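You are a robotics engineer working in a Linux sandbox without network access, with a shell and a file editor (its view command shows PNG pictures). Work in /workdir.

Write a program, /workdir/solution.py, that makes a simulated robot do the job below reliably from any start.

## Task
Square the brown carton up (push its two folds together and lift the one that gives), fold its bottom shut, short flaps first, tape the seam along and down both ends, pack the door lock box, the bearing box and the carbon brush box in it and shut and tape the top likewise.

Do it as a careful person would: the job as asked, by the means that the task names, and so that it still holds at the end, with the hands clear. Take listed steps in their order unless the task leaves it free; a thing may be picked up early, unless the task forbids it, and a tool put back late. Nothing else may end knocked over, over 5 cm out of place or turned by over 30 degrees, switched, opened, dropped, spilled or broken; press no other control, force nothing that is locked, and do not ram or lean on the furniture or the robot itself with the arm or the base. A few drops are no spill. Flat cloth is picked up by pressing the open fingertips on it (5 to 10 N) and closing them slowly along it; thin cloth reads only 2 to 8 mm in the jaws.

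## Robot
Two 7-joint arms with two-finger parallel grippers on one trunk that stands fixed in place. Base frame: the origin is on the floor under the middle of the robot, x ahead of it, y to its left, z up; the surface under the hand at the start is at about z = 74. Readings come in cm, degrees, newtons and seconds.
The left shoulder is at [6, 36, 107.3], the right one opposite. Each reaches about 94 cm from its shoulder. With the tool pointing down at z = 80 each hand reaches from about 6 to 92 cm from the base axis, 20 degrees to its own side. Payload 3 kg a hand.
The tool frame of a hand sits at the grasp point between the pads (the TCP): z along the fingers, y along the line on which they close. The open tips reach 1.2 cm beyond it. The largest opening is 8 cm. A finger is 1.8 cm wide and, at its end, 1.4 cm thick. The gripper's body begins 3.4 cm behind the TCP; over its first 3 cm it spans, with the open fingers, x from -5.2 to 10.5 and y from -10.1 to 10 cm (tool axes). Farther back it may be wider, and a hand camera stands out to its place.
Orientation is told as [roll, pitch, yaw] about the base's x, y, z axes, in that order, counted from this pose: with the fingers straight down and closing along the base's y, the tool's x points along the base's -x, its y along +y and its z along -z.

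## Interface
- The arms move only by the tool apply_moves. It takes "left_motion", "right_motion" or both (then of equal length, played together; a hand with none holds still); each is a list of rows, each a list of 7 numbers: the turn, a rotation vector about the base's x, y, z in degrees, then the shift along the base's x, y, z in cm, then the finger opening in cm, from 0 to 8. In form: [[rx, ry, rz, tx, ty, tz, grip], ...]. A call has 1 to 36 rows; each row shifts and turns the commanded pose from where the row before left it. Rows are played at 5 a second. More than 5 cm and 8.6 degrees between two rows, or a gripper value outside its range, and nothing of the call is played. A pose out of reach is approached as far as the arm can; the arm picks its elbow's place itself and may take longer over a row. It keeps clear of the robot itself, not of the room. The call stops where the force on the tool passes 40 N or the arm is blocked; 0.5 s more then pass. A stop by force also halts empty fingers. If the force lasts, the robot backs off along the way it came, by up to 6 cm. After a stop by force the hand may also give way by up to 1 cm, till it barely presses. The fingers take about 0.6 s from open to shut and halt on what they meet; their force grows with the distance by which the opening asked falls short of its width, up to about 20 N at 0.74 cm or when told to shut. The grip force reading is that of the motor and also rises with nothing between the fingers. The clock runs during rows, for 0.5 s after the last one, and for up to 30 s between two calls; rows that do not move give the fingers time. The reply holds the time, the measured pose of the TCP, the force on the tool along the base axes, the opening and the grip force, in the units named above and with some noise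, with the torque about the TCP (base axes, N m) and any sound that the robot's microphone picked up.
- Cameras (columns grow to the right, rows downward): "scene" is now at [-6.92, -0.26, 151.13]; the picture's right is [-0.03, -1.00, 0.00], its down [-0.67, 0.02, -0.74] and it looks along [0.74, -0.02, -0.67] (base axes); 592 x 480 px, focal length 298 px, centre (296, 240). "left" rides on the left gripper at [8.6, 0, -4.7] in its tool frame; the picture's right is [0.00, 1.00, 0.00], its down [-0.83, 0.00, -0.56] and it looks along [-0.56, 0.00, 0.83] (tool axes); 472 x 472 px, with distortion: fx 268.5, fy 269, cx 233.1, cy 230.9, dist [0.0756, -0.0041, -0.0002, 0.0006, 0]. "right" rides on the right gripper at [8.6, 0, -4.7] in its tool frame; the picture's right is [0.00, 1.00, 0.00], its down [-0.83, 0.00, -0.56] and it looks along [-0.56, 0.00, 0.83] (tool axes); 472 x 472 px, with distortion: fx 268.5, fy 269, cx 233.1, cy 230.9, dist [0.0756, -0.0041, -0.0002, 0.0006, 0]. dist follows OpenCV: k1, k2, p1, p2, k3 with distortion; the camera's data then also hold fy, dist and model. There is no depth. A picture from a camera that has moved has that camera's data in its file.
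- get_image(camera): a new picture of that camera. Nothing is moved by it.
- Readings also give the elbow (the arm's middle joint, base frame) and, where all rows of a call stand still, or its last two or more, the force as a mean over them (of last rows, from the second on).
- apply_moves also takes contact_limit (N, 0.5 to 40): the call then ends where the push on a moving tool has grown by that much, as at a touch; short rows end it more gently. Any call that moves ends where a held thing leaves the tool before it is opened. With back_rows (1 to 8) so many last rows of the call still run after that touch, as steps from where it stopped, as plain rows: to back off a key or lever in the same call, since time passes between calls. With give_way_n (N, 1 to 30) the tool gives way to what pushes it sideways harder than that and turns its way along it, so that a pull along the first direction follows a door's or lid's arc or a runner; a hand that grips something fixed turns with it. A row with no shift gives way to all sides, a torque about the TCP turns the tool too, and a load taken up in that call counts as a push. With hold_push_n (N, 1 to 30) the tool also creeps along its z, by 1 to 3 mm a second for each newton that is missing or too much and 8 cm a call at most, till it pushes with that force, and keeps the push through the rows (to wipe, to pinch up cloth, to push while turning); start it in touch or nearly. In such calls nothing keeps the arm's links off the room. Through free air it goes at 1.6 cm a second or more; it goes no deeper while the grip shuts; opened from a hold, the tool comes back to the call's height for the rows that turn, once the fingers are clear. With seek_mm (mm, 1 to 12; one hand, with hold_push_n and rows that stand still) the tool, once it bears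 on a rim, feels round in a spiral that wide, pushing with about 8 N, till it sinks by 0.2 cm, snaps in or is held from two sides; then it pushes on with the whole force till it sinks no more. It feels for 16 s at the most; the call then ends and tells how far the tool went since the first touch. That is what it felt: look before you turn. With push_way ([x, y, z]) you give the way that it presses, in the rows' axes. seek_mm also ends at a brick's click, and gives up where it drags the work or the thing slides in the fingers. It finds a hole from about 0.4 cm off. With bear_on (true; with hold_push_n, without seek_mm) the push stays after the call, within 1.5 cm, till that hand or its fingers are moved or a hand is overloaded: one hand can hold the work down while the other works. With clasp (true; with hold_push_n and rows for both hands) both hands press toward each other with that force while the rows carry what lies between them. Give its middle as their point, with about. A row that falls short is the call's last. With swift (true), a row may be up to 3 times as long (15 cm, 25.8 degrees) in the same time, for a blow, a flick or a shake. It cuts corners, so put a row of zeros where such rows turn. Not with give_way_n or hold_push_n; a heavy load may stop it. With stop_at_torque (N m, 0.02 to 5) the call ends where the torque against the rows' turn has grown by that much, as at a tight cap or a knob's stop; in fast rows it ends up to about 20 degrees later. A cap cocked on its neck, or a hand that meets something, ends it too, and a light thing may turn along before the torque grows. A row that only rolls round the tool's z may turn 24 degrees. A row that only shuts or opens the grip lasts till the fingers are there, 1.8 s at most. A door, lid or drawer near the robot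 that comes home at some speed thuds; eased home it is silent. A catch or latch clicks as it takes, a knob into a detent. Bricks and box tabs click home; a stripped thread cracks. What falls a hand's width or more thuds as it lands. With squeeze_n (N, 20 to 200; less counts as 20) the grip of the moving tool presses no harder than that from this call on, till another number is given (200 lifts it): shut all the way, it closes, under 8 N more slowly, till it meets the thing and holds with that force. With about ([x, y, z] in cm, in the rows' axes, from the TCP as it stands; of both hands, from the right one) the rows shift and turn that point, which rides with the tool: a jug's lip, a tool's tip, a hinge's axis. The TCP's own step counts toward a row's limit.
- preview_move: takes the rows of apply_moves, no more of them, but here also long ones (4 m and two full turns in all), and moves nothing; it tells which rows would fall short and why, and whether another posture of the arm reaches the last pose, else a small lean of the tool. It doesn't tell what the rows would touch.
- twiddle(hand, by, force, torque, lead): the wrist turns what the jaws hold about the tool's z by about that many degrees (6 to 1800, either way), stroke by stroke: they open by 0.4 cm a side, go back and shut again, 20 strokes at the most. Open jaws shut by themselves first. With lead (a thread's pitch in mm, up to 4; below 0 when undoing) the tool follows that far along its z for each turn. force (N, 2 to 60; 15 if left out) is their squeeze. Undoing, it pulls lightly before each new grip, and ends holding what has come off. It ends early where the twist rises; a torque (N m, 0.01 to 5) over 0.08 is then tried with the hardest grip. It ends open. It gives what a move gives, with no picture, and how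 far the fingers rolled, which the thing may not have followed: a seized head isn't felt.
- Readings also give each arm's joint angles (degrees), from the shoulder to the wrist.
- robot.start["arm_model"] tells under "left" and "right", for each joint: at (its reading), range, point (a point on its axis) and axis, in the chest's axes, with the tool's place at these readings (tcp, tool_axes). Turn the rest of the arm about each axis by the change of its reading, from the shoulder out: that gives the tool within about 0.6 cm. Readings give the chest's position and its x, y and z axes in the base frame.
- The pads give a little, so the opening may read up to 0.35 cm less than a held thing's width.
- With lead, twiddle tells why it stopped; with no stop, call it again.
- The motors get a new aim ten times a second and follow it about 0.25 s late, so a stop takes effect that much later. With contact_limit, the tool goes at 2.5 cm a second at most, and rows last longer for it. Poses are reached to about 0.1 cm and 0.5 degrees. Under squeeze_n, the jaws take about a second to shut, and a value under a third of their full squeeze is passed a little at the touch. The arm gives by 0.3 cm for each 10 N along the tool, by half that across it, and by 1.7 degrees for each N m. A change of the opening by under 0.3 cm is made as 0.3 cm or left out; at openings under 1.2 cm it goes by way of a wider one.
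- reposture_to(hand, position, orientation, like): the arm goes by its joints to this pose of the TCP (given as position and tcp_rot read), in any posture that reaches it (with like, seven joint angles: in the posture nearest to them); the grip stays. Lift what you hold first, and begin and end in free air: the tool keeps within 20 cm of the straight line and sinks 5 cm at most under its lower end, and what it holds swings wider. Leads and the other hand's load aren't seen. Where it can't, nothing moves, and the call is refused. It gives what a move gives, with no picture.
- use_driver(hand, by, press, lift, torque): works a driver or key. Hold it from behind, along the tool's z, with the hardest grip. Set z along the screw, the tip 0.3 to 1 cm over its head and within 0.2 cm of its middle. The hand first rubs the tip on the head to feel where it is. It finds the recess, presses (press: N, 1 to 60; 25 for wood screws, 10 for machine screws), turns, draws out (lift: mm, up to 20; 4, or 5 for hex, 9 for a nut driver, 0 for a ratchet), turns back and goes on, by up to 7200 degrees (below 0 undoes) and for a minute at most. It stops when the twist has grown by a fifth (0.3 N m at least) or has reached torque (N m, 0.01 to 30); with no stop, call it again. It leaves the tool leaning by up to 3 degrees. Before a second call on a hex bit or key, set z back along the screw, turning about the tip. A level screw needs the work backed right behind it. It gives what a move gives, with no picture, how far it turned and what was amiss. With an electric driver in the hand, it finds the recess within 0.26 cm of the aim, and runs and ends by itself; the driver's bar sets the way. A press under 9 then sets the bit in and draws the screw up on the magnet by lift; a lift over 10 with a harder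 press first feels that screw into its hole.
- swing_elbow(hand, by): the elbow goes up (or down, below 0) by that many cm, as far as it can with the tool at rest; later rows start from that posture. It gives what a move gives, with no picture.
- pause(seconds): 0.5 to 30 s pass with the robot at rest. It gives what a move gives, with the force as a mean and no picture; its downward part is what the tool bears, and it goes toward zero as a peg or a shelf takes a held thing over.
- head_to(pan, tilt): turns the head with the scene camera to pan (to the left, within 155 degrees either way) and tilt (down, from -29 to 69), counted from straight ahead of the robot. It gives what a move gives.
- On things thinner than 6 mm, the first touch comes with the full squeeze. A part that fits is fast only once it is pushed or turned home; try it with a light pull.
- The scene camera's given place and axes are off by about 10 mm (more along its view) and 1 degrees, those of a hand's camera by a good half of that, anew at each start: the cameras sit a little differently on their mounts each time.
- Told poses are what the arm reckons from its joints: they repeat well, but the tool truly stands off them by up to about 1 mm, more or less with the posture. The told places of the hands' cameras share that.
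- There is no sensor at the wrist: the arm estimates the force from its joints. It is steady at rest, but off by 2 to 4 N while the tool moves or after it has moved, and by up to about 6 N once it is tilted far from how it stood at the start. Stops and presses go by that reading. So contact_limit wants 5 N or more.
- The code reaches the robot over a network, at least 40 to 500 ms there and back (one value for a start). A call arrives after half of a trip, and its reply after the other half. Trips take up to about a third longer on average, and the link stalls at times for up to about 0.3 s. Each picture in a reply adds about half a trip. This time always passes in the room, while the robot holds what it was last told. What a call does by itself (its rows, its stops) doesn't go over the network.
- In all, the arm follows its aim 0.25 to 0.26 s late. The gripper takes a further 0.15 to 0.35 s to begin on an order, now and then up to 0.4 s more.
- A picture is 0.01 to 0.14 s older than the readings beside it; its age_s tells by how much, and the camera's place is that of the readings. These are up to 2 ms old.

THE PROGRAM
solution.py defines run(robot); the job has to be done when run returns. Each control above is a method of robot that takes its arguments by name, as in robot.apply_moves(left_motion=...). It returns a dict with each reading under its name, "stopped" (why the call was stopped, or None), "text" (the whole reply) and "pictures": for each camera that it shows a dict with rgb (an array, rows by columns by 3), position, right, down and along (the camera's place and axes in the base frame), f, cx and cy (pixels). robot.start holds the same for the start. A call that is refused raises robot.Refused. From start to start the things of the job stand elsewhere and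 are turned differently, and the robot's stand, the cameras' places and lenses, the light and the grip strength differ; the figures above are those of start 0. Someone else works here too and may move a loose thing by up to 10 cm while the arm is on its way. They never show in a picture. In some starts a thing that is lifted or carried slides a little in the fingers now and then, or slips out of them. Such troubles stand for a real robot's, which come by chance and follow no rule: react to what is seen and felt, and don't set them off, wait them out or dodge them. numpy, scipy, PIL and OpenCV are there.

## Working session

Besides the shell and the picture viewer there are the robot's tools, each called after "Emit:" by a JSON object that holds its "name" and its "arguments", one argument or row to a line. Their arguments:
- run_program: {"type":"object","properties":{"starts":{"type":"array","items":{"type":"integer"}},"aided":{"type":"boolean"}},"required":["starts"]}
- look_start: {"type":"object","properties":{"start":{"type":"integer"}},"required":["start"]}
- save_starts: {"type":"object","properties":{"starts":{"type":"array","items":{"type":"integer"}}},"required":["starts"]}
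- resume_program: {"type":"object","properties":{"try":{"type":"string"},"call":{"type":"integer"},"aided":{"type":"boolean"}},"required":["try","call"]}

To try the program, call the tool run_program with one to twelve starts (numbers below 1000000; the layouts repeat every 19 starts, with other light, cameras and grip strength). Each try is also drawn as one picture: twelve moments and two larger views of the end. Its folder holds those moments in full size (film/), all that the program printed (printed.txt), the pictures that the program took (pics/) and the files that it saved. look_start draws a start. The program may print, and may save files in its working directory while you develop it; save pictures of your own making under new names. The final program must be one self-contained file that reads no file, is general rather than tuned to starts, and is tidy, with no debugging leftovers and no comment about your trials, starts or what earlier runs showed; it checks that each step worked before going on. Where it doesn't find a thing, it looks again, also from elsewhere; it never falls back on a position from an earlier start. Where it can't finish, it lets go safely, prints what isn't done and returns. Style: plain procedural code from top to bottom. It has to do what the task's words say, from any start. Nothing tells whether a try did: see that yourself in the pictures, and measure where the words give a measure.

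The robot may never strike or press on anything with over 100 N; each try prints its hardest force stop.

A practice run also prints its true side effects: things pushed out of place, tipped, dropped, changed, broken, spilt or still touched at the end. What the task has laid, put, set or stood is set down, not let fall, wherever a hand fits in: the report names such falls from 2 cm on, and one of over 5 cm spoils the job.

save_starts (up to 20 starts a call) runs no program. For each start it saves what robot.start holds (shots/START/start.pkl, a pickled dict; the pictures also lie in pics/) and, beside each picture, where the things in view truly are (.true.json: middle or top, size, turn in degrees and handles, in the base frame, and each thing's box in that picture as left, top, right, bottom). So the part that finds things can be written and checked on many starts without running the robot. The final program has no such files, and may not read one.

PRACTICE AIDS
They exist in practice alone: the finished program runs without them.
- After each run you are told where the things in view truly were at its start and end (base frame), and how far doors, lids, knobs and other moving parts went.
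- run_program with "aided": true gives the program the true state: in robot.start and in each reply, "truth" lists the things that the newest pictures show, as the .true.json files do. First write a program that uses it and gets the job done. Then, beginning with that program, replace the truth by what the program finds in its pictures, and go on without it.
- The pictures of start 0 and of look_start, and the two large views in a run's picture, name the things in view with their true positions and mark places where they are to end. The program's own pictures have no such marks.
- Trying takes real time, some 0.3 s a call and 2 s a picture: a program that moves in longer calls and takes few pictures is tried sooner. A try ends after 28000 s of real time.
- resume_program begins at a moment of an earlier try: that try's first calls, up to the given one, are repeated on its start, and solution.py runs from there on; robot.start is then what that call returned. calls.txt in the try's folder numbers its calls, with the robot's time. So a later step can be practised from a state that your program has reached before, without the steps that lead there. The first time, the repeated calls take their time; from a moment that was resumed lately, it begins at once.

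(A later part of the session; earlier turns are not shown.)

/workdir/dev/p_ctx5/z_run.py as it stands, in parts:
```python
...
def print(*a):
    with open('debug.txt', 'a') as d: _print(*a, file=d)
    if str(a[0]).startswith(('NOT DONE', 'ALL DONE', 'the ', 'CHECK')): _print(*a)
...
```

Emit:
{"name": "run_program", "arguments": {
  "starts": [115,116,117,118,119,120,121,122,123,124]
}}

```text
start 115: the program ran to its end; ended at 756 s after 344 calls; force stops 0; side effects: none; picture: runs/071_start115/film.png
truly, at the start (base frame, cm): door lock box middle [69.8, 0.4, 76.0], turned 147.0 degrees; brown carton inside top [70.2, -23.1, 81.3], turned -88.0 degrees; bearing box middle [81.5, -4.0, 75.0], turned 78.0 degrees; carbon brush box middle [77.6, 13.4, 75.3], turned -85.0 degrees; brown carton back bottom flap middle [66.5, -37.2, 75.1], turned to 0.0 degrees (shut 90.0, open 0.0); brown carton front bottom flap middle [66.0, -23.3, 74.2], turned to 0.0 degrees (shut 90.0, open 0.0); brown carton left bottom flap middle [66.3, -20.2, 74.8], turned to 0.0 degrees (shut 90.0, open 0.0); brown carton back wall middle [75.2, -36.9, 75.1], turned to 178.0 degrees (shut 90.0, open 0.0); brown carton left wall middle [74.5, -19.9, 74.8], turned to 2.0 degrees (shut 90.0, open 0.0); brown carton back top flap middle [83.8, -36.5, 75.1], turned to 0.0 degrees (shut 90.0, open 0.0); brown carton front top flap middle [83.2, -22.6, 74.2], turned to 0.0 degrees (shut 90.0, open 0.0); brown carton left top flap middle [82.7, -19.6, 74.8], turned to 0.0 degrees (shut 90.0, open 0.0); red tape gun middle [81.2, -56.1, 76.9], turned 26.0 degrees
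truly, at the end (base frame, cm): brown carton middle [64.2, -2.3, 79.2], turned -1.0 degrees; brown carton back top flap middle [64.5, -13.1, 84.3], turned to 90.2 degrees (shut 90.0, open 0.0)
truly, parts that move: brown carton back bottom flap turns from 90 (shut) to 0 (open) degrees: 0 at the start, 0 to 90.3 on the way, 90 at the end; brown carton front bottom flap turns from 90 (shut) to 0 (open) degrees: 0 at the start, -0.1 to 90.3 on the way, 90.1 at the end; brown carton left bottom flap turns from 90 (shut) to 0 (open) degrees: 0 at the start, 0 to 166.5 on the way, 89.7 at the end; brown carton back wall turns from 90 (shut) to 0 (open) degrees: 178 at the start, 45 to 178 on the way, 92 at the end; brown carton left wall turns from 90 (shut) to 0 (open) degrees: 2 at the start, 2 to 135 on the way, 88 at the end; brown carton back top flap turns from 90 (shut) to 0 (open) degrees: 0 at the start, -97.6 to 90.3 on the way, 90.2 at the end; brown carton front top flap turns from 90 (shut) to 0 (open) degrees: 0 at the start, -99.6 to 90.4 on the way, 90.3 at the end; brown carton left top flap turns from 90 (shut) to 0 (open) degrees: 0 at the start, -101.3 to 167.7 on the way, 90 at the end

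start 116: the program ran to its end; ended at 227 s after 146 calls; force stops 0; side effects: none; picture: runs/071_start116/film.png
truly, at the start (base frame, cm): brown carton middle [63.7, -15.4, 74.2], turned -93.0 degrees; door lock box middle [65.0, 3.3, 76.0], turned -115.0 degrees; brown carton inside top [59.3, -15.1, 81.3], turned -93.0 degrees; bearing box middle [81.3, 19.5, 75.0], turned 3.0 degrees; carbon brush box middle [67.5, 20.8, 75.3], turned -14.0 degrees; brown carton back bottom flap middle [54.4, -28.9, 75.1], turned to 0.0 degrees (shut 90.0, open 0.0); brown carton back wall middle [63.0, -29.3, 75.1], turned to 178.0 degrees (shut 90.0, open 0.0); brown carton front bottom flap middle [55.1, -14.9, 74.2], turned to 0.0 degrees (shut 90.0, open 0.0); brown carton left bottom flap middle [55.6, -12.0, 74.8], turned to 0.0 degrees (shut 90.0, open 0.0); brown carton left wall middle [63.9, -12.4, 74.8], turned to 2.0 degrees (shut 90.0, open 0.0); brown carton back top flap middle [71.7, -29.8, 75.1], turned to 0.0 degrees (shut 90.0, open 0.0); brown carton front top flap middle [72.3, -15.8, 74.2], turned to 0.0 degrees (shut 90.0, open 0.0); brown carton left top flap middle [72.1, -12.8, 74.8], turned to 0.0 degrees (shut 90.0, open 0.0); red tape gun middle [81.9, -47.8, 76.9], turned 11.0 degrees
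truly, at the end (base frame, cm): door lock box middle [65.0, 3.3, 76.0], turned -115.0 degrees; brown carton inside top [59.3, -15.1, 81.3], turned -93.0 degrees; bearing box middle [81.3, 19.1, 75.0], turned 2.0 degrees; carbon brush box middle [57.2, 24.9, 75.3], turned 0.0 degrees; notepad middle [108.5, 21.0, 74.4], turned -4.0 degrees; brown carton back bottom flap middle [54.4, -28.9, 75.1], turned to 0.0 degrees (shut 90.0, open 0.0); brown carton back wall middle [63.0, -29.3, 75.1], turned to 178.0 degrees (shut 90.0, open 0.0); brown carton left top flap middle [72.1, -12.8, 74.8], turned to 0.0 degrees (shut 90.0, open 0.0); brown carton back top flap middle [71.7, -29.8, 75.1], turned to 0.0 degrees (shut 90.0, open 0.0); brown carton left wall middle [63.9, -12.4, 74.8], turned to 2.0 degrees (shut 90.0, open 0.0); brown carton front top flap middle [72.3, -15.8, 74.2], turned to 0.0 degrees (shut 90.0, open 0.0)
truly, parts that move: brown carton back bottom flap turns from 90 (shut) to 0 (open) degrees: 0 at the start, 0 to 0 on the way, 0 at the end; brown carton back wall turns from 90 (shut) to 0 (open) degrees: 178 at the start, 178 to 178 on the way, 178 at the end; brown carton front bottom flap turns from 90 (shut) to 0 (open) degrees: 0 at the start, 0 to 0 on the way, 0 at the end; brown carton left bottom flap turns from 90 (shut) to 0 (open) degrees: 0 at the start, 0 to 0 on the way, 0 at the end; brown carton left wall turns from 90 (shut) to 0 (open) degrees: 2 at the start, 2 to 2 on the way, 2 at the end; brown carton back top flap turns from 90 (shut) to 0 (open) degrees: 0 at the start, 0 to 0 on the way, 0 at the end; brown carton front top flap turns from 90 (shut) to 0 (open) degrees: 0 at the start, 0 to 0 on the way, 0 at the end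; brown carton left top flap turns from 90 (shut) to 0 (open) degrees: 0 at the start, 0 to 0 on the way, 0 at the end
the bearing box slid in the fingers
the bearing box slid in the fingers
the bearing box slid in the fingers
the bearing box slid in the fingers
the bearing box slid in the fingers
the bearing box slid in the fingers
the bearing box slid in the fingers
the bearing box slid in the fingers
the bearing box slid in the fingers
the bearing box slid in the fingers
Stopped: the bearing box could not be gripped. Not done: make room, square the carton up, stand it bottom up, fold the bottom shut, tape the bottom, turn the carton over, bend the top flaps out, pack the boxes, fold the top shut, tape the top, put the gun back.

start 117: the program ran to its end; ended at 869 s after 325 calls; force stops 0; side effects: none; picture: runs/071_start117/film.png
truly, at the start (base frame, cm): brown carton middle [73.6, -24.6, 74.2], turned -72.0 degrees; door lock box middle [66.7, -6.9, 76.0], turned 143.0 degrees; brown carton inside top [69.4, -26.0, 81.3], turned -72.0 degrees; bearing box middle [67.5, 18.9, 75.0], turned 105.0 degrees; carbon brush box middle [67.4, 3.8, 75.3], turned -87.0 degrees; brown carton left bottom flap middle [64.9, -24.2, 74.8], turned to 0.0 degrees (shut 90.0, open 0.0); brown carton front bottom flap middle [65.4, -27.2, 74.2], turned to 0.0 degrees (shut 90.0, open 0.0); brown carton back bottom flap middle [69.6, -40.5, 75.1], turned to 0.0 degrees (shut 90.0, open 0.0); brown carton left wall middle [72.7, -21.7, 74.8], turned to 2.0 degrees (shut 90.0, open 0.0); brown carton back wall middle [77.9, -37.9, 75.1], turned to 178.0 degrees (shut 90.0, open 0.0); red tape gun middle [70.5, -57.0, 76.9], turned 12.0 degrees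; brown carton left top flap middle [80.6, -19.3, 74.8], turned to 0.0 degrees (shut 90.0, open 0.0)
truly, at the end (base frame, cm): brown carton middle [63.8, -7.2, 79.2], turned -1.0 degrees; brown carton back top flap middle [64.3, -18.0, 84.3], turned to 90.2 degrees (shut 90.0, open 0.0); brown carton left top flap middle [57.4, -14.1, 83.9], turned to 90.0 degrees (shut 90.0, open 0.0); brown carton back wall middle [64.3, -21.6, 79.2], turned to 92.7 degrees (shut 90.0, open 0.0); brown carton left wall middle [53.9, -14.3, 79.2], turned to 87.3 degrees (shut 90.0, open 0.0); red tape gun middle [70.6, -57.0, 76.9], turned 12.0 degrees
truly, parts that move: brown carton left bottom flap turns from 90 (shut) to 0 (open) degrees: 0 at the start, 0 to 167.9 on the way, 89.7 at the end; brown carton front bottom flap turns from 90 (shut) to 0 (open) degrees: 0 at the start, 0 to 90.4 on the way, 90 at the end; brown carton back bottom flap turns from 90 (shut) to 0 (open) degrees: 0 at the start, 0 to 90.3 on the way, 90 at the end; brown carton left wall turns from 90 (shut) to 0 (open) degrees: 2 at the start, 2 to 135 on the way, 87.3 at the end; brown carton back wall turns from 90 (shut) to 0 (open) degrees: 178 at the start, 45 to 178 on the way, 92.7 at the end; brown carton left top flap turns from 90 (shut) to 0 (open) degrees: 0 at the start, -100 to 167.4 on the way, 90 at the end; brown carton front top flap turns from 90 (shut) to 0 (open) degrees: 0 at the start, -96.4 to 90.3 on the way, 90.3 at the end; brown carton back top flap turns from 90 (shut) to 0 (open) degrees: 0 at the start, -98.4 to 90.4 on the way, 90.2 at the end

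start 118: the program ran to its end; ended at 759 s after 344 calls; force stops 0; side effects: none; picture: runs/071_start118/film.png
truly, at the start (base frame, cm): brown carton middle [70.7, -15.9, 74.2], turned -77.0 degrees; door lock box middle [88.6, 17.1, 76.0], turned -175.0 degrees; brown carton inside top [66.3, -17.0, 81.3], turned -77.0 degrees; bearing box middle [70.7, 2.6, 75.0], turned -35.0 degrees; carbon brush box middle [67.9, 17.3, 75.3], turned -140.0 degrees; brown carton front bottom flap middle [62.3, -17.9, 74.2], turned to 0.0 degrees (shut 90.0, open 0.0); brown carton back bottom flap middle [65.5, -31.6, 75.1], turned to 0.0 degrees (shut 90.0, open 0.0); brown carton left bottom flap middle [61.9, -14.9, 74.8], turned to 0.0 degrees (shut 90.0, open 0.0); brown carton back wall middle [73.9, -29.6, 75.1], turned to 178.0 degrees (shut 90.0, open 0.0); brown carton left wall middle [70.0, -13.0, 74.8], turned to 2.0 degrees (shut 90.0, open 0.0); brown carton left top flap middle [78.0, -11.1, 74.8], turned to 0.0 degrees (shut 90.0, open 0.0); brown carton front top flap middle [79.1, -13.9, 74.2], turned to 0.0 degrees (shut 90.0, open 0.0); brown carton back top flap middle [82.3, -27.6, 75.1], turned to 0.0 degrees (shut 90.0, open 0.0)
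truly, at the end (base frame, cm): brown carton middle [63.9, 1.1, 79.2], turned -1.0 degrees
truly, parts that move: brown carton front bottom flap turns from 90 (shut) to 0 (open) degrees: 0 at the start, -0.4 to 90.3 on the way, 90.1 at the end; brown carton back bottom flap turns from 90 (shut) to 0 (open) degrees: 0 at the start, 0 to 90.4 on the way, 90 at the end; brown carton left bottom flap turns from 90 (shut) to 0 (open) degrees: 0 at the start, 0 to 166.1 on the way, 89.7 at the end; brown carton back wall turns from 90 (shut) to 0 (open) degrees: 178 at the start, 45 to 178 on the way, 91.5 at the end; brown carton left wall turns from 90 (shut) to 0 (open) degrees: 2 at the start, 2 to 135 on the way, 88.5 at the end; brown carton left top flap turns from 90 (shut) to 0 (open) degrees: 0 at the start, -100.2 to 164.1 on the way, 90 at the end; brown carton front top flap turns from 90 (shut) to 0 (open) degrees: 0 at the start, -100.2 to 90.4 on the way, 90.3 at the end; brown carton back top flap turns from 90 (shut) to 0 (open) degrees: 0 at the start, -97.5 to 90.3 on the way, 90.2 at the end

start 119: the program ran to its end; ended at 812 s after 329 calls; force stops 0; side effects: none; picture: runs/071_start119/film.png
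truly, at the start (base frame, cm): brown carton middle [70.8, -10.7, 74.2], turned -115.0 degrees; door lock box middle [79.1, 7.8, 76.0], turned -43.0 degrees; brown carton inside top [66.7, -8.8, 81.3], turned -115.0 degrees; bearing box middle [64.3, 28.6, 75.0], turned -27.0 degrees; carbon brush box middle [75.6, 26.7, 75.3], turned 100.0 degrees; brown carton back bottom flap middle [57.1, -19.8, 75.1], turned to 0.0 degrees (shut 90.0, open 0.0); brown carton back wall middle [64.9, -23.4, 75.1], turned to 178.0 degrees (shut 90.0, open 0.0); brown carton back top flap middle [72.8, -27.0, 75.1], turned to 0.0 degrees (shut 90.0, open 0.0); brown carton front bottom flap middle [62.9, -7.1, 74.2], turned to 0.0 degrees (shut 90.0, open 0.0); brown carton left bottom flap middle [64.6, -4.5, 74.8], turned to 0.0 degrees (shut 90.0, open 0.0); red tape gun middle [70.9, -47.5, 76.9], turned 0.0 degrees; brown carton left wall middle [72.0, -8.0, 74.8], turned to 2.0 degrees (shut 90.0, open 0.0); brown carton front top flap middle [78.6, -14.3, 74.2], turned to 0.0 degrees (shut 90.0, open 0.0); brown carton left top flap middle [79.5, -11.4, 74.8], turned to 0.0 degrees (shut 90.0, open 0.0)
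truly, at the end (base frame, cm): brown carton middle [63.8, 1.2, 79.2], turned 0.0 degrees; red tape gun middle [70.7, -47.8, 76.9], turned 0.0 degrees
truly, parts that move: brown carton back bottom flap turns from 90 (shut) to 0 (open) degrees: 0 at the start, 0 to 90.4 on the way, 90 at the end; brown carton back wall turns from 90 (shut) to 0 (open) degrees: 178 at the start, 45 to 178 on the way, 92.7 at the end; brown carton back top flap turns from 90 (shut) to 0 (open) degrees: 0 at the start, -97.2 to 90.3 on the way, 90.2 at the end; brown carton front bottom flap turns from 90 (shut) to 0 (open) degrees: 0 at the start, -0.1 to 90.3 on the way, 90 at the end; brown carton left bottom flap turns from 90 (shut) to 0 (open) degrees: 0 at the start, 0 to 165.9 on the way, 89.7 at the end; brown carton left wall turns from 90 (shut) to 0 (open) degrees: 2 at the start, 2 to 135 on the way, 87.3 at the end; brown carton front top flap turns from 90 (shut) to 0 (open) degrees: 0 at the start, -98.3 to 90.4 on the way, 90.3 at the end; brown carton left top flap turns from 90 (shut) to 0 (open) degrees: 0 at the start, -100.6 to 166.3 on the way, 90 at the end

start 120: the program ran to its end; ended at 896 s after 407 calls; force stops 0; side effects: none; picture: runs/071_start120/film.png
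truly, at the start (base frame, cm): brown carton middle [78.5, -23.9, 74.2], turned -103.0 degrees; door lock box middle [70.8, 2.7, 76.0], turned -47.0 degrees; brown carton inside top [74.2, -22.9, 81.3], turned -103.0 degrees; bearing box middle [84.4, -1.2, 75.0], turned -13.0 degrees; carbon brush box middle [73.6, 17.4, 75.3], turned -16.0 degrees; brown carton back bottom flap middle [66.9, -35.6, 75.1], turned to 0.0 degrees (shut 90.0, open 0.0); brown carton back wall middle [75.3, -37.5, 75.1], turned to 178.0 degrees (shut 90.0, open 0.0); brown carton front bottom flap middle [70.1, -22.0, 74.2], turned to 0.0 degrees (shut 90.0, open 0.0); brown carton left bottom flap middle [71.1, -19.1, 74.8], turned to 0.0 degrees (shut 90.0, open 0.0); brown carton left wall middle [79.2, -21.0, 74.8], turned to 2.0 degrees (shut 90.0, open 0.0); brown carton back top flap middle [83.8, -39.5, 75.1], turned to 0.0 degrees (shut 90.0, open 0.0); brown carton front top flap middle [86.9, -25.8, 74.2], turned to 0.0 degrees (shut 90.0, open 0.0); brown carton left top flap middle [87.2, -22.8, 74.8], turned to 0.0 degrees (shut 90.0, open 0.0)
truly, at the end (base frame, cm): brown carton middle [72.0, 2.0, 79.2], turned -9.0 degrees
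truly, parts that move: brown carton back bottom flap turns from 90 (shut) to 0 (open) degrees: 0 at the start, -0.5 to 90.4 on the way, 90.1 at the end; brown carton back wall turns from 90 (shut) to 0 (open) degrees: 178 at the start, 45 to 178 on the way, 91 at the end; brown carton front bottom flap turns from 90 (shut) to 0 (open) degrees: 0 at the start, -0.5 to 90.3 on the way, 90.1 at the end; brown carton left bottom flap turns from 90 (shut) to 0 (open) degrees: 0 at the start, 0 to 165.5 on the way, 89.7 at the end; brown carton left wall turns from 90 (shut) to 0 (open) degrees: 2 at the start, 2 to 135 on the way, 89 at the end; brown carton back top flap turns from 90 (shut) to 0 (open) degrees: 0 at the start, -97.4 to 90.3 on the way, 90.1 at the end; brown carton front top flap turns from 90 (shut) to 0 (open) degrees: 0 at the start, -100.4 to 90.4 on the way, 90.3 at the end; brown carton left top flap turns from 90 (shut) to 0 (open) degrees: 0 at the start, -99.9 to 163.1 on the way, 90 at the end
the carton is not seen in the shape that it should have

start 121: the program ran to its end; ended at 766 s after 352 calls; force stops 0; side effects: none; picture: runs/071_start121/film.png
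truly, at the start (base frame, cm): brown carton middle [66.0, -12.8, 74.2], turned -80.0 degrees; door lock box middle [64.7, 18.5, 76.0], turned 158.0 degrees; brown carton inside top [61.6, -13.6, 81.3], turned -80.0 degrees; bearing box middle [83.3, 24.3, 75.0], turned -155.0 degrees; carbon brush box middle [83.4, 8.0, 75.3], turned 49.0 degrees; brown carton back bottom flap middle [59.9, -28.1, 75.1], turned to 0.0 degrees (shut 90.0, open 0.0); brown carton front bottom flap middle [57.5, -14.3, 74.2], turned to 0.0 degrees (shut 90.0, open 0.0); brown carton left bottom flap middle [57.4, -11.3, 74.8], turned to 0.0 degrees (shut 90.0, open 0.0); brown carton back wall middle [68.4, -26.6, 75.1], turned to 178.0 degrees (shut 90.0, open 0.0); brown carton left wall middle [65.5, -9.8, 74.8], turned to 2.0 degrees (shut 90.0, open 0.0); brown carton back top flap middle [76.9, -25.1, 75.1], turned to 0.0 degrees (shut 90.0, open 0.0); brown carton left top flap middle [73.6, -8.4, 74.8], turned to 0.0 degrees (shut 90.0, open 0.0); brown carton front top flap middle [74.5, -11.3, 74.2], turned to 0.0 degrees (shut 90.0, open 0.0)
truly, at the end (base frame, cm): brown carton middle [63.6, 1.0, 79.2], turned -1.0 degrees
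truly, parts that move: brown carton back bottom flap turns from 90 (shut) to 0 (open) degrees: 0 at the start, 0 to 90.3 on the way, 90 at the end; brown carton front bottom flap turns from 90 (shut) to 0 (open) degrees: 0 at the start, -0.3 to 90.3 on the way, 90 at the end; brown carton left bottom flap turns from 90 (shut) to 0 (open) degrees: 0 at the start, 0 to 167.3 on the way, 89.7 at the end; brown carton back wall turns from 90 (shut) to 0 (open) degrees: 178 at the start, 45 to 178 on the way, 92.2 at the end; brown carton left wall turns from 90 (shut) to 0 (open) degrees: 2 at the start, 2 to 135 on the way, 87.8 at the end; brown carton back top flap turns from 90 (shut) to 0 (open) degrees: 0 at the start, -97.3 to 90.4 on the way, 90.2 at the end; brown carton left top flap turns from 90 (shut) to 0 (open) degrees: 0 at the start, -99.7 to 166.4 on the way, 90 at the end; brown carton front top flap turns from 90 (shut) to 0 (open) degrees: 0 at the start, -101 to 90.3 on the way, 90.3 at the end

start 122: the program ran to its end; ended at 799 s after 353 calls; force stops 0; side effects: none; picture: runs/071_start122/film.png
truly, at the start (base frame, cm): brown carton middle [64.2, -8.7, 74.2], turned -100.0 degrees; door lock box middle [59.4, 23.7, 76.0], turned -119.0 degrees; brown carton inside top [59.8, -7.9, 81.3], turned -100.0 degrees; bearing box middle [82.6, 18.4, 75.0], turned 117.0 degrees; carbon brush box middle [72.6, 14.9, 75.3], turned 25.0 degrees; brown carton back bottom flap middle [53.3, -21.0, 75.1], turned to 0.0 degrees (shut 90.0, open 0.0); brown carton back wall middle [61.8, -22.4, 75.1], turned to 178.0 degrees (shut 90.0, open 0.0); brown carton front bottom flap middle [55.7, -7.2, 74.2], turned to 0.0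 degrees (shut 90.0, open 0.0); brown carton left bottom flap middle [56.6, -4.3, 74.8], turned to 0.0 degrees (shut 90.0, open 0.0); brown carton back top flap middle [70.3, -23.9, 75.1], turned to 0.0 degrees (shut 90.0, open 0.0); brown carton left wall middle [64.7, -5.7, 74.8], turned to 2.0 degrees (shut 90.0, open 0.0); brown carton front top flap middle [72.7, -10.1, 74.2], turned to 0.0 degrees (shut 90.0, open 0.0); brown carton left top flap middle [72.8, -7.1, 74.8], turned to 0.0 degrees (shut 90.0, open 0.0)
truly, at the end (base frame, cm): brown carton middle [64.0, 2.0, 79.2], turned 0.0 degrees
truly, parts that move: brown carton back bottom flap turns from 90 (shut) to 0 (open) degrees: 0 at the start, 0 to 90.4 on the way, 90 at the end; brown carton back wall turns from 90 (shut) to 0 (open) degrees: 178 at the start, 45 to 178 on the way, 91.5 at the end; brown carton front bottom flap turns from 90 (shut) to 0 (open) degrees: 0 at the start, -0.3 to 90.3 on the way, 90 at the end; brown carton left bottom flap turns from 90 (shut) to 0 (open) degrees: 0 at the start, 0 to 166.4 on the way, 89.7 at the end; brown carton back top flap turns from 90 (shut) to 0 (open) degrees: 0 at the start, -97.9 to 90.4 on the way, 90.2 at the end; brown carton left wall turns from 90 (shut) to 0 (open) degrees: 2 at the start, 2 to 135 on the way, 88.5 at the end; brown carton front top flap turns from 90 (shut) to 0 (open) degrees: 0 at the start, -101.7 to 90.4 on the way, 90.3 at the end; brown carton left top flap turns from 90 (shut) to 0 (open) degrees: 0 at the start, -98.2 to 168.8 on the way, 90.2 at the end
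the bearing box slipped from the fingers

start 123: the program ran to its end; ended at 777 s after 343 calls; force stops 0; side effects: none; picture: runs/071_start123/film.png
truly, at the start (base frame, cm): brown carton middle [68.9, -8.9, 74.2], turned -98.0 degrees; door lock box middle [67.8, 23.6, 76.0], turned 27.0 degrees; brown carton inside top [64.5, -8.3, 81.3], turned -98.0 degrees; bearing box middle [79.7, 5.8, 75.0], turned 174.0 degrees; carbon brush box middle [67.4, 11.9, 75.3], turned -132.0 degrees; brown carton back bottom flap middle [58.5, -21.6, 75.1], turned to 0.0 degrees (shut 90.0, open 0.0); brown carton back wall middle [67.1, -22.7, 75.1], turned to 178.0 degrees (shut 90.0, open 0.0); brown carton back top flap middle [75.6, -23.9, 75.1], turned to 0.0 degrees (shut 90.0, open 0.0); brown carton front bottom flap middle [60.4, -7.7, 74.2], turned to 0.0 degrees (shut 90.0, open 0.0); brown carton left bottom flap middle [61.2, -4.8, 74.8], turned to 0.0 degrees (shut 90.0, open 0.0); brown carton left wall middle [69.3, -5.9, 74.8], turned to 2.0 degrees (shut 90.0, open 0.0); brown carton front top flap middle [77.5, -10.0, 74.2], turned to 0.0 degrees (shut 90.0, open 0.0); brown carton left top flap middle [77.5, -7.0, 74.8], turned to 0.0 degrees (shut 90.0, open 0.0)
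truly, at the end (base frame, cm): brown carton middle [64.1, 1.5, 79.2], turned 0.0 degrees
truly, parts that move: brown carton back bottom flap turns from 90 (shut) to 0 (open) degrees: 0 at the start, 0 to 90.3 on the way, 90 at the end; brown carton back wall turns from 90 (shut) to 0 (open) degrees: 178 at the start, 45 to 178 on the way, 91.7 at the end; brown carton back top flap turns from 90 (shut) to 0 (open) degrees: 0 at the start, -97.5 to 90.4 on the way, 90.2 at the end; brown carton front bottom flap turns from 90 (shut) to 0 (open) degrees: 0 at the start, 0 to 90.3 on the way, 90 at the end; brown carton left bottom flap turns from 90 (shut) to 0 (open) degrees: 0 at the start, 0 to 168.3 on the way, 89.7 at the end; brown carton left wall turns from 90 (shut) to 0 (open) degrees: 2 at the start, 2 to 135 on the way, 88.3 at the end; brown carton front top flap turns from 90 (shut) to 0 (open) degrees: 0 at the start, -100.9 to 90.4 on the way, 90.3 at the end; brown carton left top flap turns from 90 (shut) to 0 (open) degrees: 0 at the start, -100.6 to 166.6 on the way, 90 at the end

start 124: the program ran to its end; ended at 759 s after 344 calls; force stops 0; side effects: none; picture: runs/071_start124/film.png
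truly, at the start (base frame, cm): brown carton middle [71.9, -15.2, 74.2], turned -78.0 degrees; door lock box middle [76.0, 19.3, 76.0], turned -92.0 degrees; brown carton inside top [67.5, -16.1, 81.3], turned -78.0 degrees; bearing box middle [75.4, 6.1, 75.0], turned 15.0 degrees; carbon brush box middle [86.0, 3.8, 75.3], turned 80.0 degrees; brown carton front bottom flap middle [63.4, -17.0, 74.2], turned to 0.0 degrees (shut 90.0, open 0.0); brown carton left bottom flap middle [63.2, -13.9, 74.8], turned to 0.0 degrees (shut 90.0, open 0.0); brown carton back bottom flap middle [66.3, -30.7, 75.1], turned to 0.0 degrees (shut 90.0, open 0.0); brown carton right bottom flap middle [67.3, -33.5, 74.4], turned to -0.0 degrees (shut 90.0, open 0.0); brown carton left wall middle [71.3, -12.3, 74.8], turned to 2.0 degrees (shut 90.0, open 0.0); brown carton back wall middle [74.7, -28.9, 75.1], turned to 178.0 degrees (shut 90.0, open 0.0); brown carton left top flap middle [79.4, -10.6, 74.8], turned to 0.0 degrees (shut 90.0, open 0.0); brown carton front top flap middle [80.3, -13.4, 74.2], turned to 0.0 degrees (shut 90.0, open 0.0); brown carton back top flap middle [83.2, -27.1, 75.1], turned to 0.0 degrees (shut 90.0, open 0.0)
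truly, at the end (base frame, cm): brown carton middle [63.8, 1.9, 79.2], turned -3.0 degrees
truly, parts that move: brown carton front bottom flap turns from 90 (shut) to 0 (open) degrees: 0 at the start, -0.2 to 90.3 on the way, 90.1 at the end; brown carton left bottom flap turns from 90 (shut) to 0 (open) degrees: 0 at the start, 0 to 168.1 on the way, 89.7 at the end; brown carton back bottom flap turns from 90 (shut) to 0 (open) degrees: 0 at the start, 0 to 90.4 on the way, 90.1 at the end; brown carton right bottom flap turns from 90 (shut) to 0 (open) degrees: -0 at the start, -0 to 166.2 on the way, 89.7 at the end; brown carton left wall turns from 90 (shut) to 0 (open) degrees: 2 at the start, 2 to 135 on the way, 87.8 at the end; brown carton back wall turns from 90 (shut) to 0 (open) degrees: 178 at the start, 45 to 178 on the way, 92.2 at the end; brown carton left top flap turns from 90 (shut) to 0 (open) degrees: 0 at the start, -98.7 to 165.3 on the way, 90 at the end; brown carton front top flap turns from 90 (shut) to 0 (open) degrees: 0 at the start, -101.1 to 90.4 on the way, 90.3 at the end
```

```bash
cd /workdir/runs/071_start116; ls pics | head -80 | tr '\n' ' '; echo; sed -n 20,62p calls.txt | cut -c1-170
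```

```text
000_left.json 000_left.png 000_right.json 000_right.png 000_scene.json 000_scene.png 002_left.json 002_left.png 003_right.json 003_right.png 006_left.json 006_left.png 007_right.json 007_right.png 009_left.json 009_left.png 010_right.json 010_right.png 013_left.json 013_left.png 014_right.json 014_right.png 017_left.json 017_left.png 019_left.json 019_left.png 024_left.json 024_left.png 026_left.json 026_left.png 033_left.json 033_left.png 035_left.json 035_left.png 041_left.json 041_left.png 043_left.json 043_left.png 048_left.json 048_left.png 051_left.json 051_left.png 056_left.json 056_left.png 058_left.json 058_left.png 063_left.json 063_left.png 066_left.json 066_left.png 071_left.json 071_left.png 073_left.json 073_left.png 078_left.json 078_left.png 081_left.json 081_left.png 086_left.json 086_left.png 088_left.json 088_left.png 093_left.json 093_left.png 095_left.json 095_left.png 100_left.json 100_left.png 102_left.json 102_left.png 107_left.json 107_left.png 110_left.json 110_left.png 114_left.json 114_left.png 117_left.json 117_left.png 122_left.json 122_left.png 
20 32.4 s get_image
21 34.2 s apply_moves
22 34.4 s get_image
23 36.6 s apply_moves
24 39.7 s apply_moves
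25 42.6 s apply_moves
26 45.0 s apply_moves
27 45.2 s get_image
28 47.5 s apply_moves
29 47.7 s get_image
30 49.0 s apply_moves
31 50.9 s apply_moves
32 52.7 s apply_moves
33 52.9 s get_image
34 54.7 s apply_moves
35 54.9 s get_image
36 58.1 s apply_moves
37 61.0 s apply_moves
38 62.9 s apply_moves
39 63.1 s get_image
40 65.5 s apply_moves
41 65.7 s get_image
42 66.9 s apply_moves
43 68.8 s apply_moves
44 71.0 s apply_moves
45 71.2 s get_image
46 73.0 s apply_moves
47 73.2 s get_image
48 76.3 s apply_moves
49 79.0 s apply_moves
50 81.0 s apply_moves
51 81.2 s get_image
52 83.5 s apply_moves
53 83.8 s get_image
54 85.0 s apply_moves
55 86.9 s apply_moves
56 89.1 s apply_moves
57 89.3 s get_image
58 91.1 s apply_moves
59 91.3 s get_image
60 94.5 s apply_moves
61 97.2 s apply_moves
62 99.1 s apply_moves
```

```bash
cd /workdir/runs/071_start116; python - <<'E'
import cv2,numpy as np
ims=[cv2.imread('pics/%03d_left.png'%i) for i in (24,26,41,43,56,58)]
ims=[cv2.imread('pics/%03d_left.png'%i) for i in (24,26,33,35,41,43)]
cv2.imwrite('/tmp/a.png',np.vstack([np.hstack(ims[:3]),np.hstack(ims[3:])])[::1,::1])
E
```

```text
(no output)
```

View /tmp/a.png

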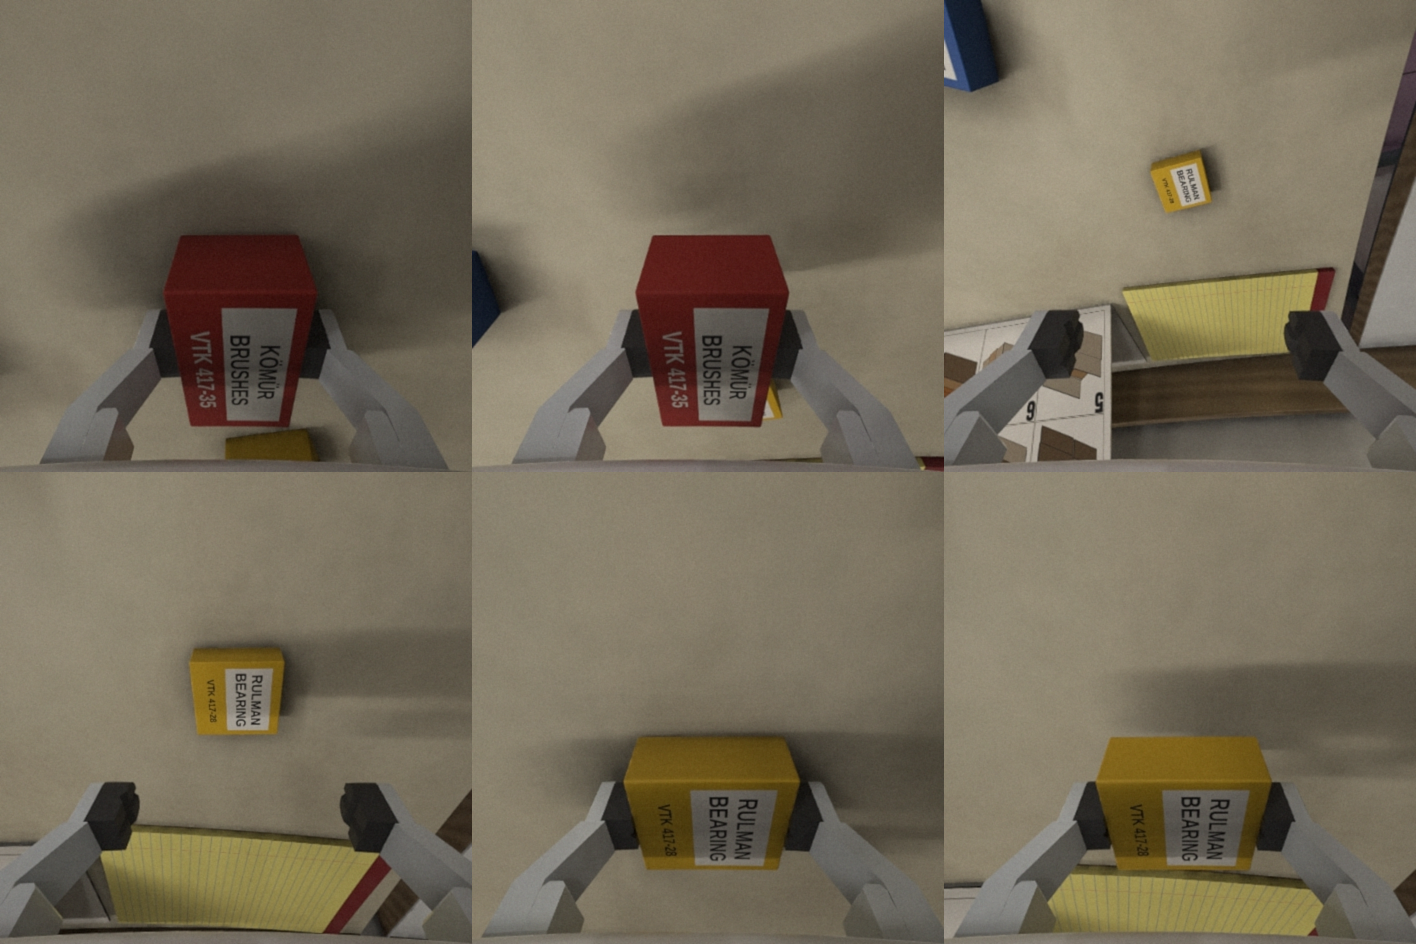

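```bash
cd /workdir/runs; grep -h "seat" 058_*/debug.txt 04[2-9]_*/debug.txt 05[0-7]_*/debug.txt 2>/dev/null | awk '{n=$2" "$3; v[n]=v[n]" "$NF} END{for(k in v) print k, v[k]}' | python -c "
import sys
for l in sys.stdin:
    w=l.split(); x=sorted(float(a) for a in w[2:]); print(w[:2],len(x),x[:12],x[len(x)//2])"; cd 071_start120; cat printed.txt; awk '{print $1,$2,$4}' calls.txt | sed -n '60,407p' | awk '{printf "%s:%s%s ", $1,$2,($3=="get_image"?"G":"")}' | cut -c1-200; ls pics/*.png | wc -l
```

```text
['door', 'lock'] 35 [0.958, 0.967, 0.975, 0.975, 0.978, 0.979, 0.984, 0.988, 0.989, 0.99, 0.991, 0.992] 0.995
['tape', 'gun'] 63 [0.364, 0.914, 0.967, 0.975, 0.977, 0.979, 0.98, 0.983, 0.984, 0.986, 0.988, 0.989] 0.997
['bearing', 'box'] 32 [0.87, 0.878, 0.904, 0.911, 0.927, 0.932, 0.948, 0.952, 0.954, 0.963, 0.971, 0.972] 0.986
['carbon', 'brush'] 32 [0.964, 0.976, 0.98, 0.983, 0.984, 0.984, 0.985, 0.985, 0.987, 0.987, 0.988, 0.989] 0.993
the carton is not seen in the shape that it should have
60:104.1 61:106.3 62:106.4G 63:109.3 64:110.3 65:112.3 66:116.4 67:117.6 68:120.4 69:120.5G 70:125.8 71:125.9G 72:127.7 73:129.1 74:132.9 75:138.1 76:141.2 77:143.0 78:149.0 79:152.0 80:158.3 81:160.7
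108
```

View /workdir/runs/071_start120/film.png

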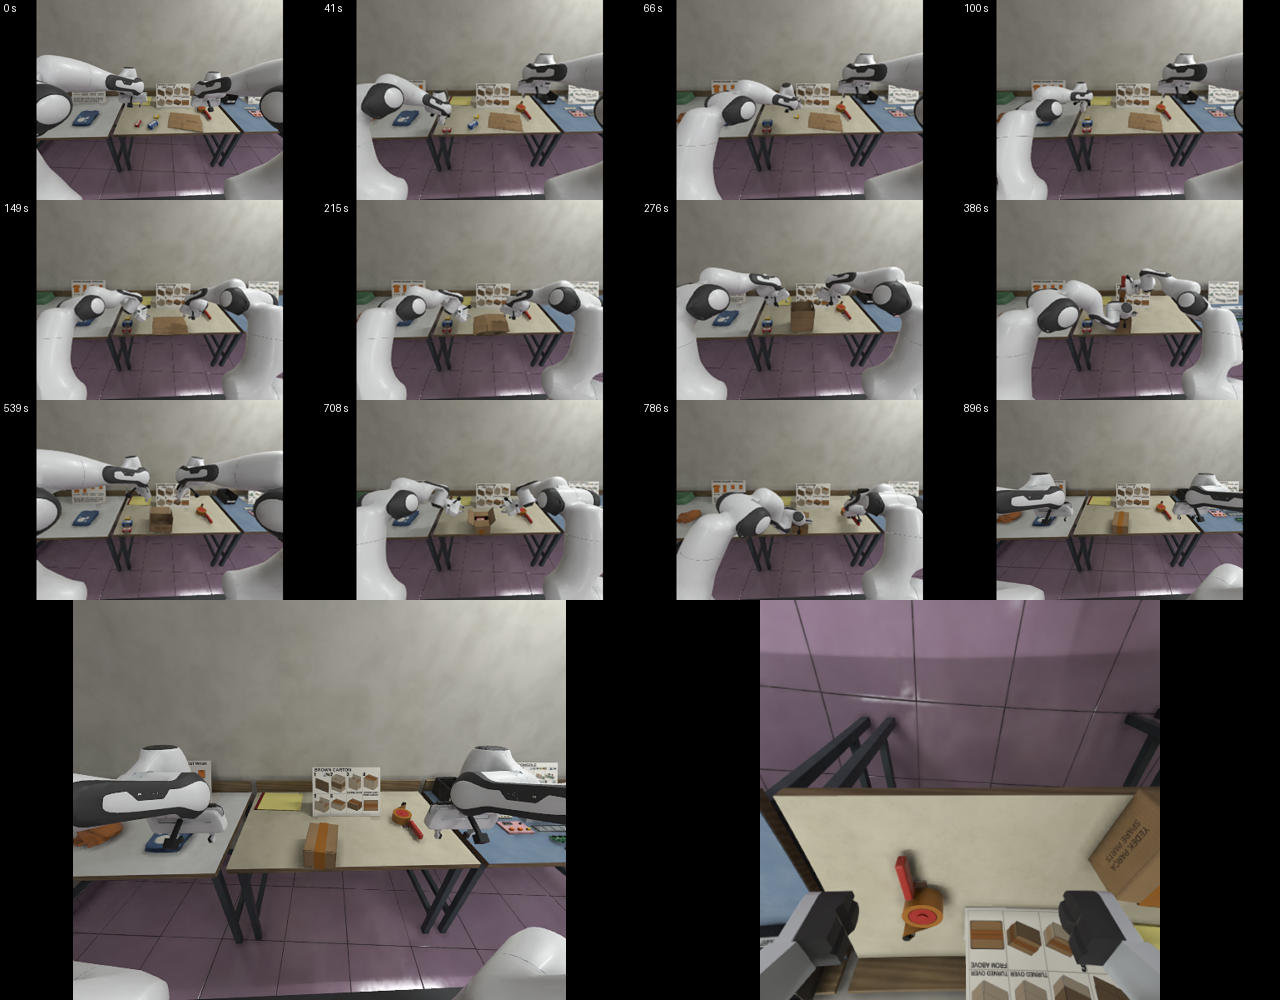

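```bash
cd /workdir/runs/071_start120; ls pics/*.png | sed 's/pics.//;s/.png//' | tr '\n' ' '; echo; awk '{printf "%s:%s%s ", $1,$2,($4=="get_image"?"G":($4=="apply_moves"?"":substr($4,1,3)))}' calls.txt | cut -d' ' -f 66-135
```

```text
000_left 000_right 000_scene 002_left 003_right 006_left 007_right 009_left 010_right 013_left 014_right 017_left 019_left 024_left 026_left 033_left 036_left 041_left 043_left 050_left 060_left 063_left 068_left 070_left 079_right 088_right 090_left 110_left 111_right 113_left 114_right 117_left 118_right 120_right 122_left 142_left 143_right 154_left 155_right 162_left 163_right 172_left 173_right 179_left 180_right 185_right 187_right 197_right 199_right 205_right 207_right 212_right 239_right 241_left 242_right 253_left 254_right 265_left 266_right 273_left 274_right 282_left 283_right 289_left 290_right 293_left 295_left 300_left 302_left 306_left 308_left 310_left 314_left 316_left 321_left 323_left 325_left 329_left 331_left 336_left 338_left 339_right 345_left 346_right 353_left 354_right 362_left 363_right 370_left 371_right 377_left 378_right 383_right 385_right 387_right 390_left 391_right 395_right 397_right 399_right 404_right 406_right 412_right 443_right 446_left 447_right 450_right 459_right 
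66:116.4 67:117.6 68:120.4 69:120.5G 70:125.8 71:125.9G 72:127.7 73:129.1 74:132.9 75:138.1 76:141.2 77:143.0 78:149.0 79:152.0 80:158.3 81:160.7 82:162.7 83:166.1 84:171.7 85:177.3 86:177.5G 87:177.6G 88:179.8 89:179.9G 90:180.0G 91:182.6 92:182.7G 93:182.8G 94:185.8 95:186.0G 96:191.3 97:191.4G 98:193.2 99:194.6 100:198.4 101:203.6 102:206.7 103:208.5 104:214.5 105:217.5 106:224.3 107:227.3 108:229.3 109:232.7 110:238.3 111:244.7 112:244.8G 113:245.0G 114:250.4 115:252.3 116:253.9 117:255.7 118:259.9 119:261.4 120:263.4 121:267.2 122:271.9 123:272.0G 124:272.1G 125:275.8 126:277.4 127:282.0 128:286.2 129:289.0 130:289.1G 131:289.3G 132:292.7 133:294.5 134:296.3 135:304.1
```

```bash
cd /workdir/runs/071_start120; python - <<'E'
import cv2,numpy as np
n=['088_right','090_left','110_left','111_right','120_right','122_left','142_left','143_right','239_right','241_left','443_right','447_right']
ims=[cv2.resize(cv2.imread('pics/%s.png'%i),(354,354),interpolation=cv2.INTER_AREA) for i in n]
cv2.imwrite('/tmp/a.png',np.vstack([np.hstack(ims[i:i+4]) for i in (0,4,8)]))
E
```

```text
(no output)
```

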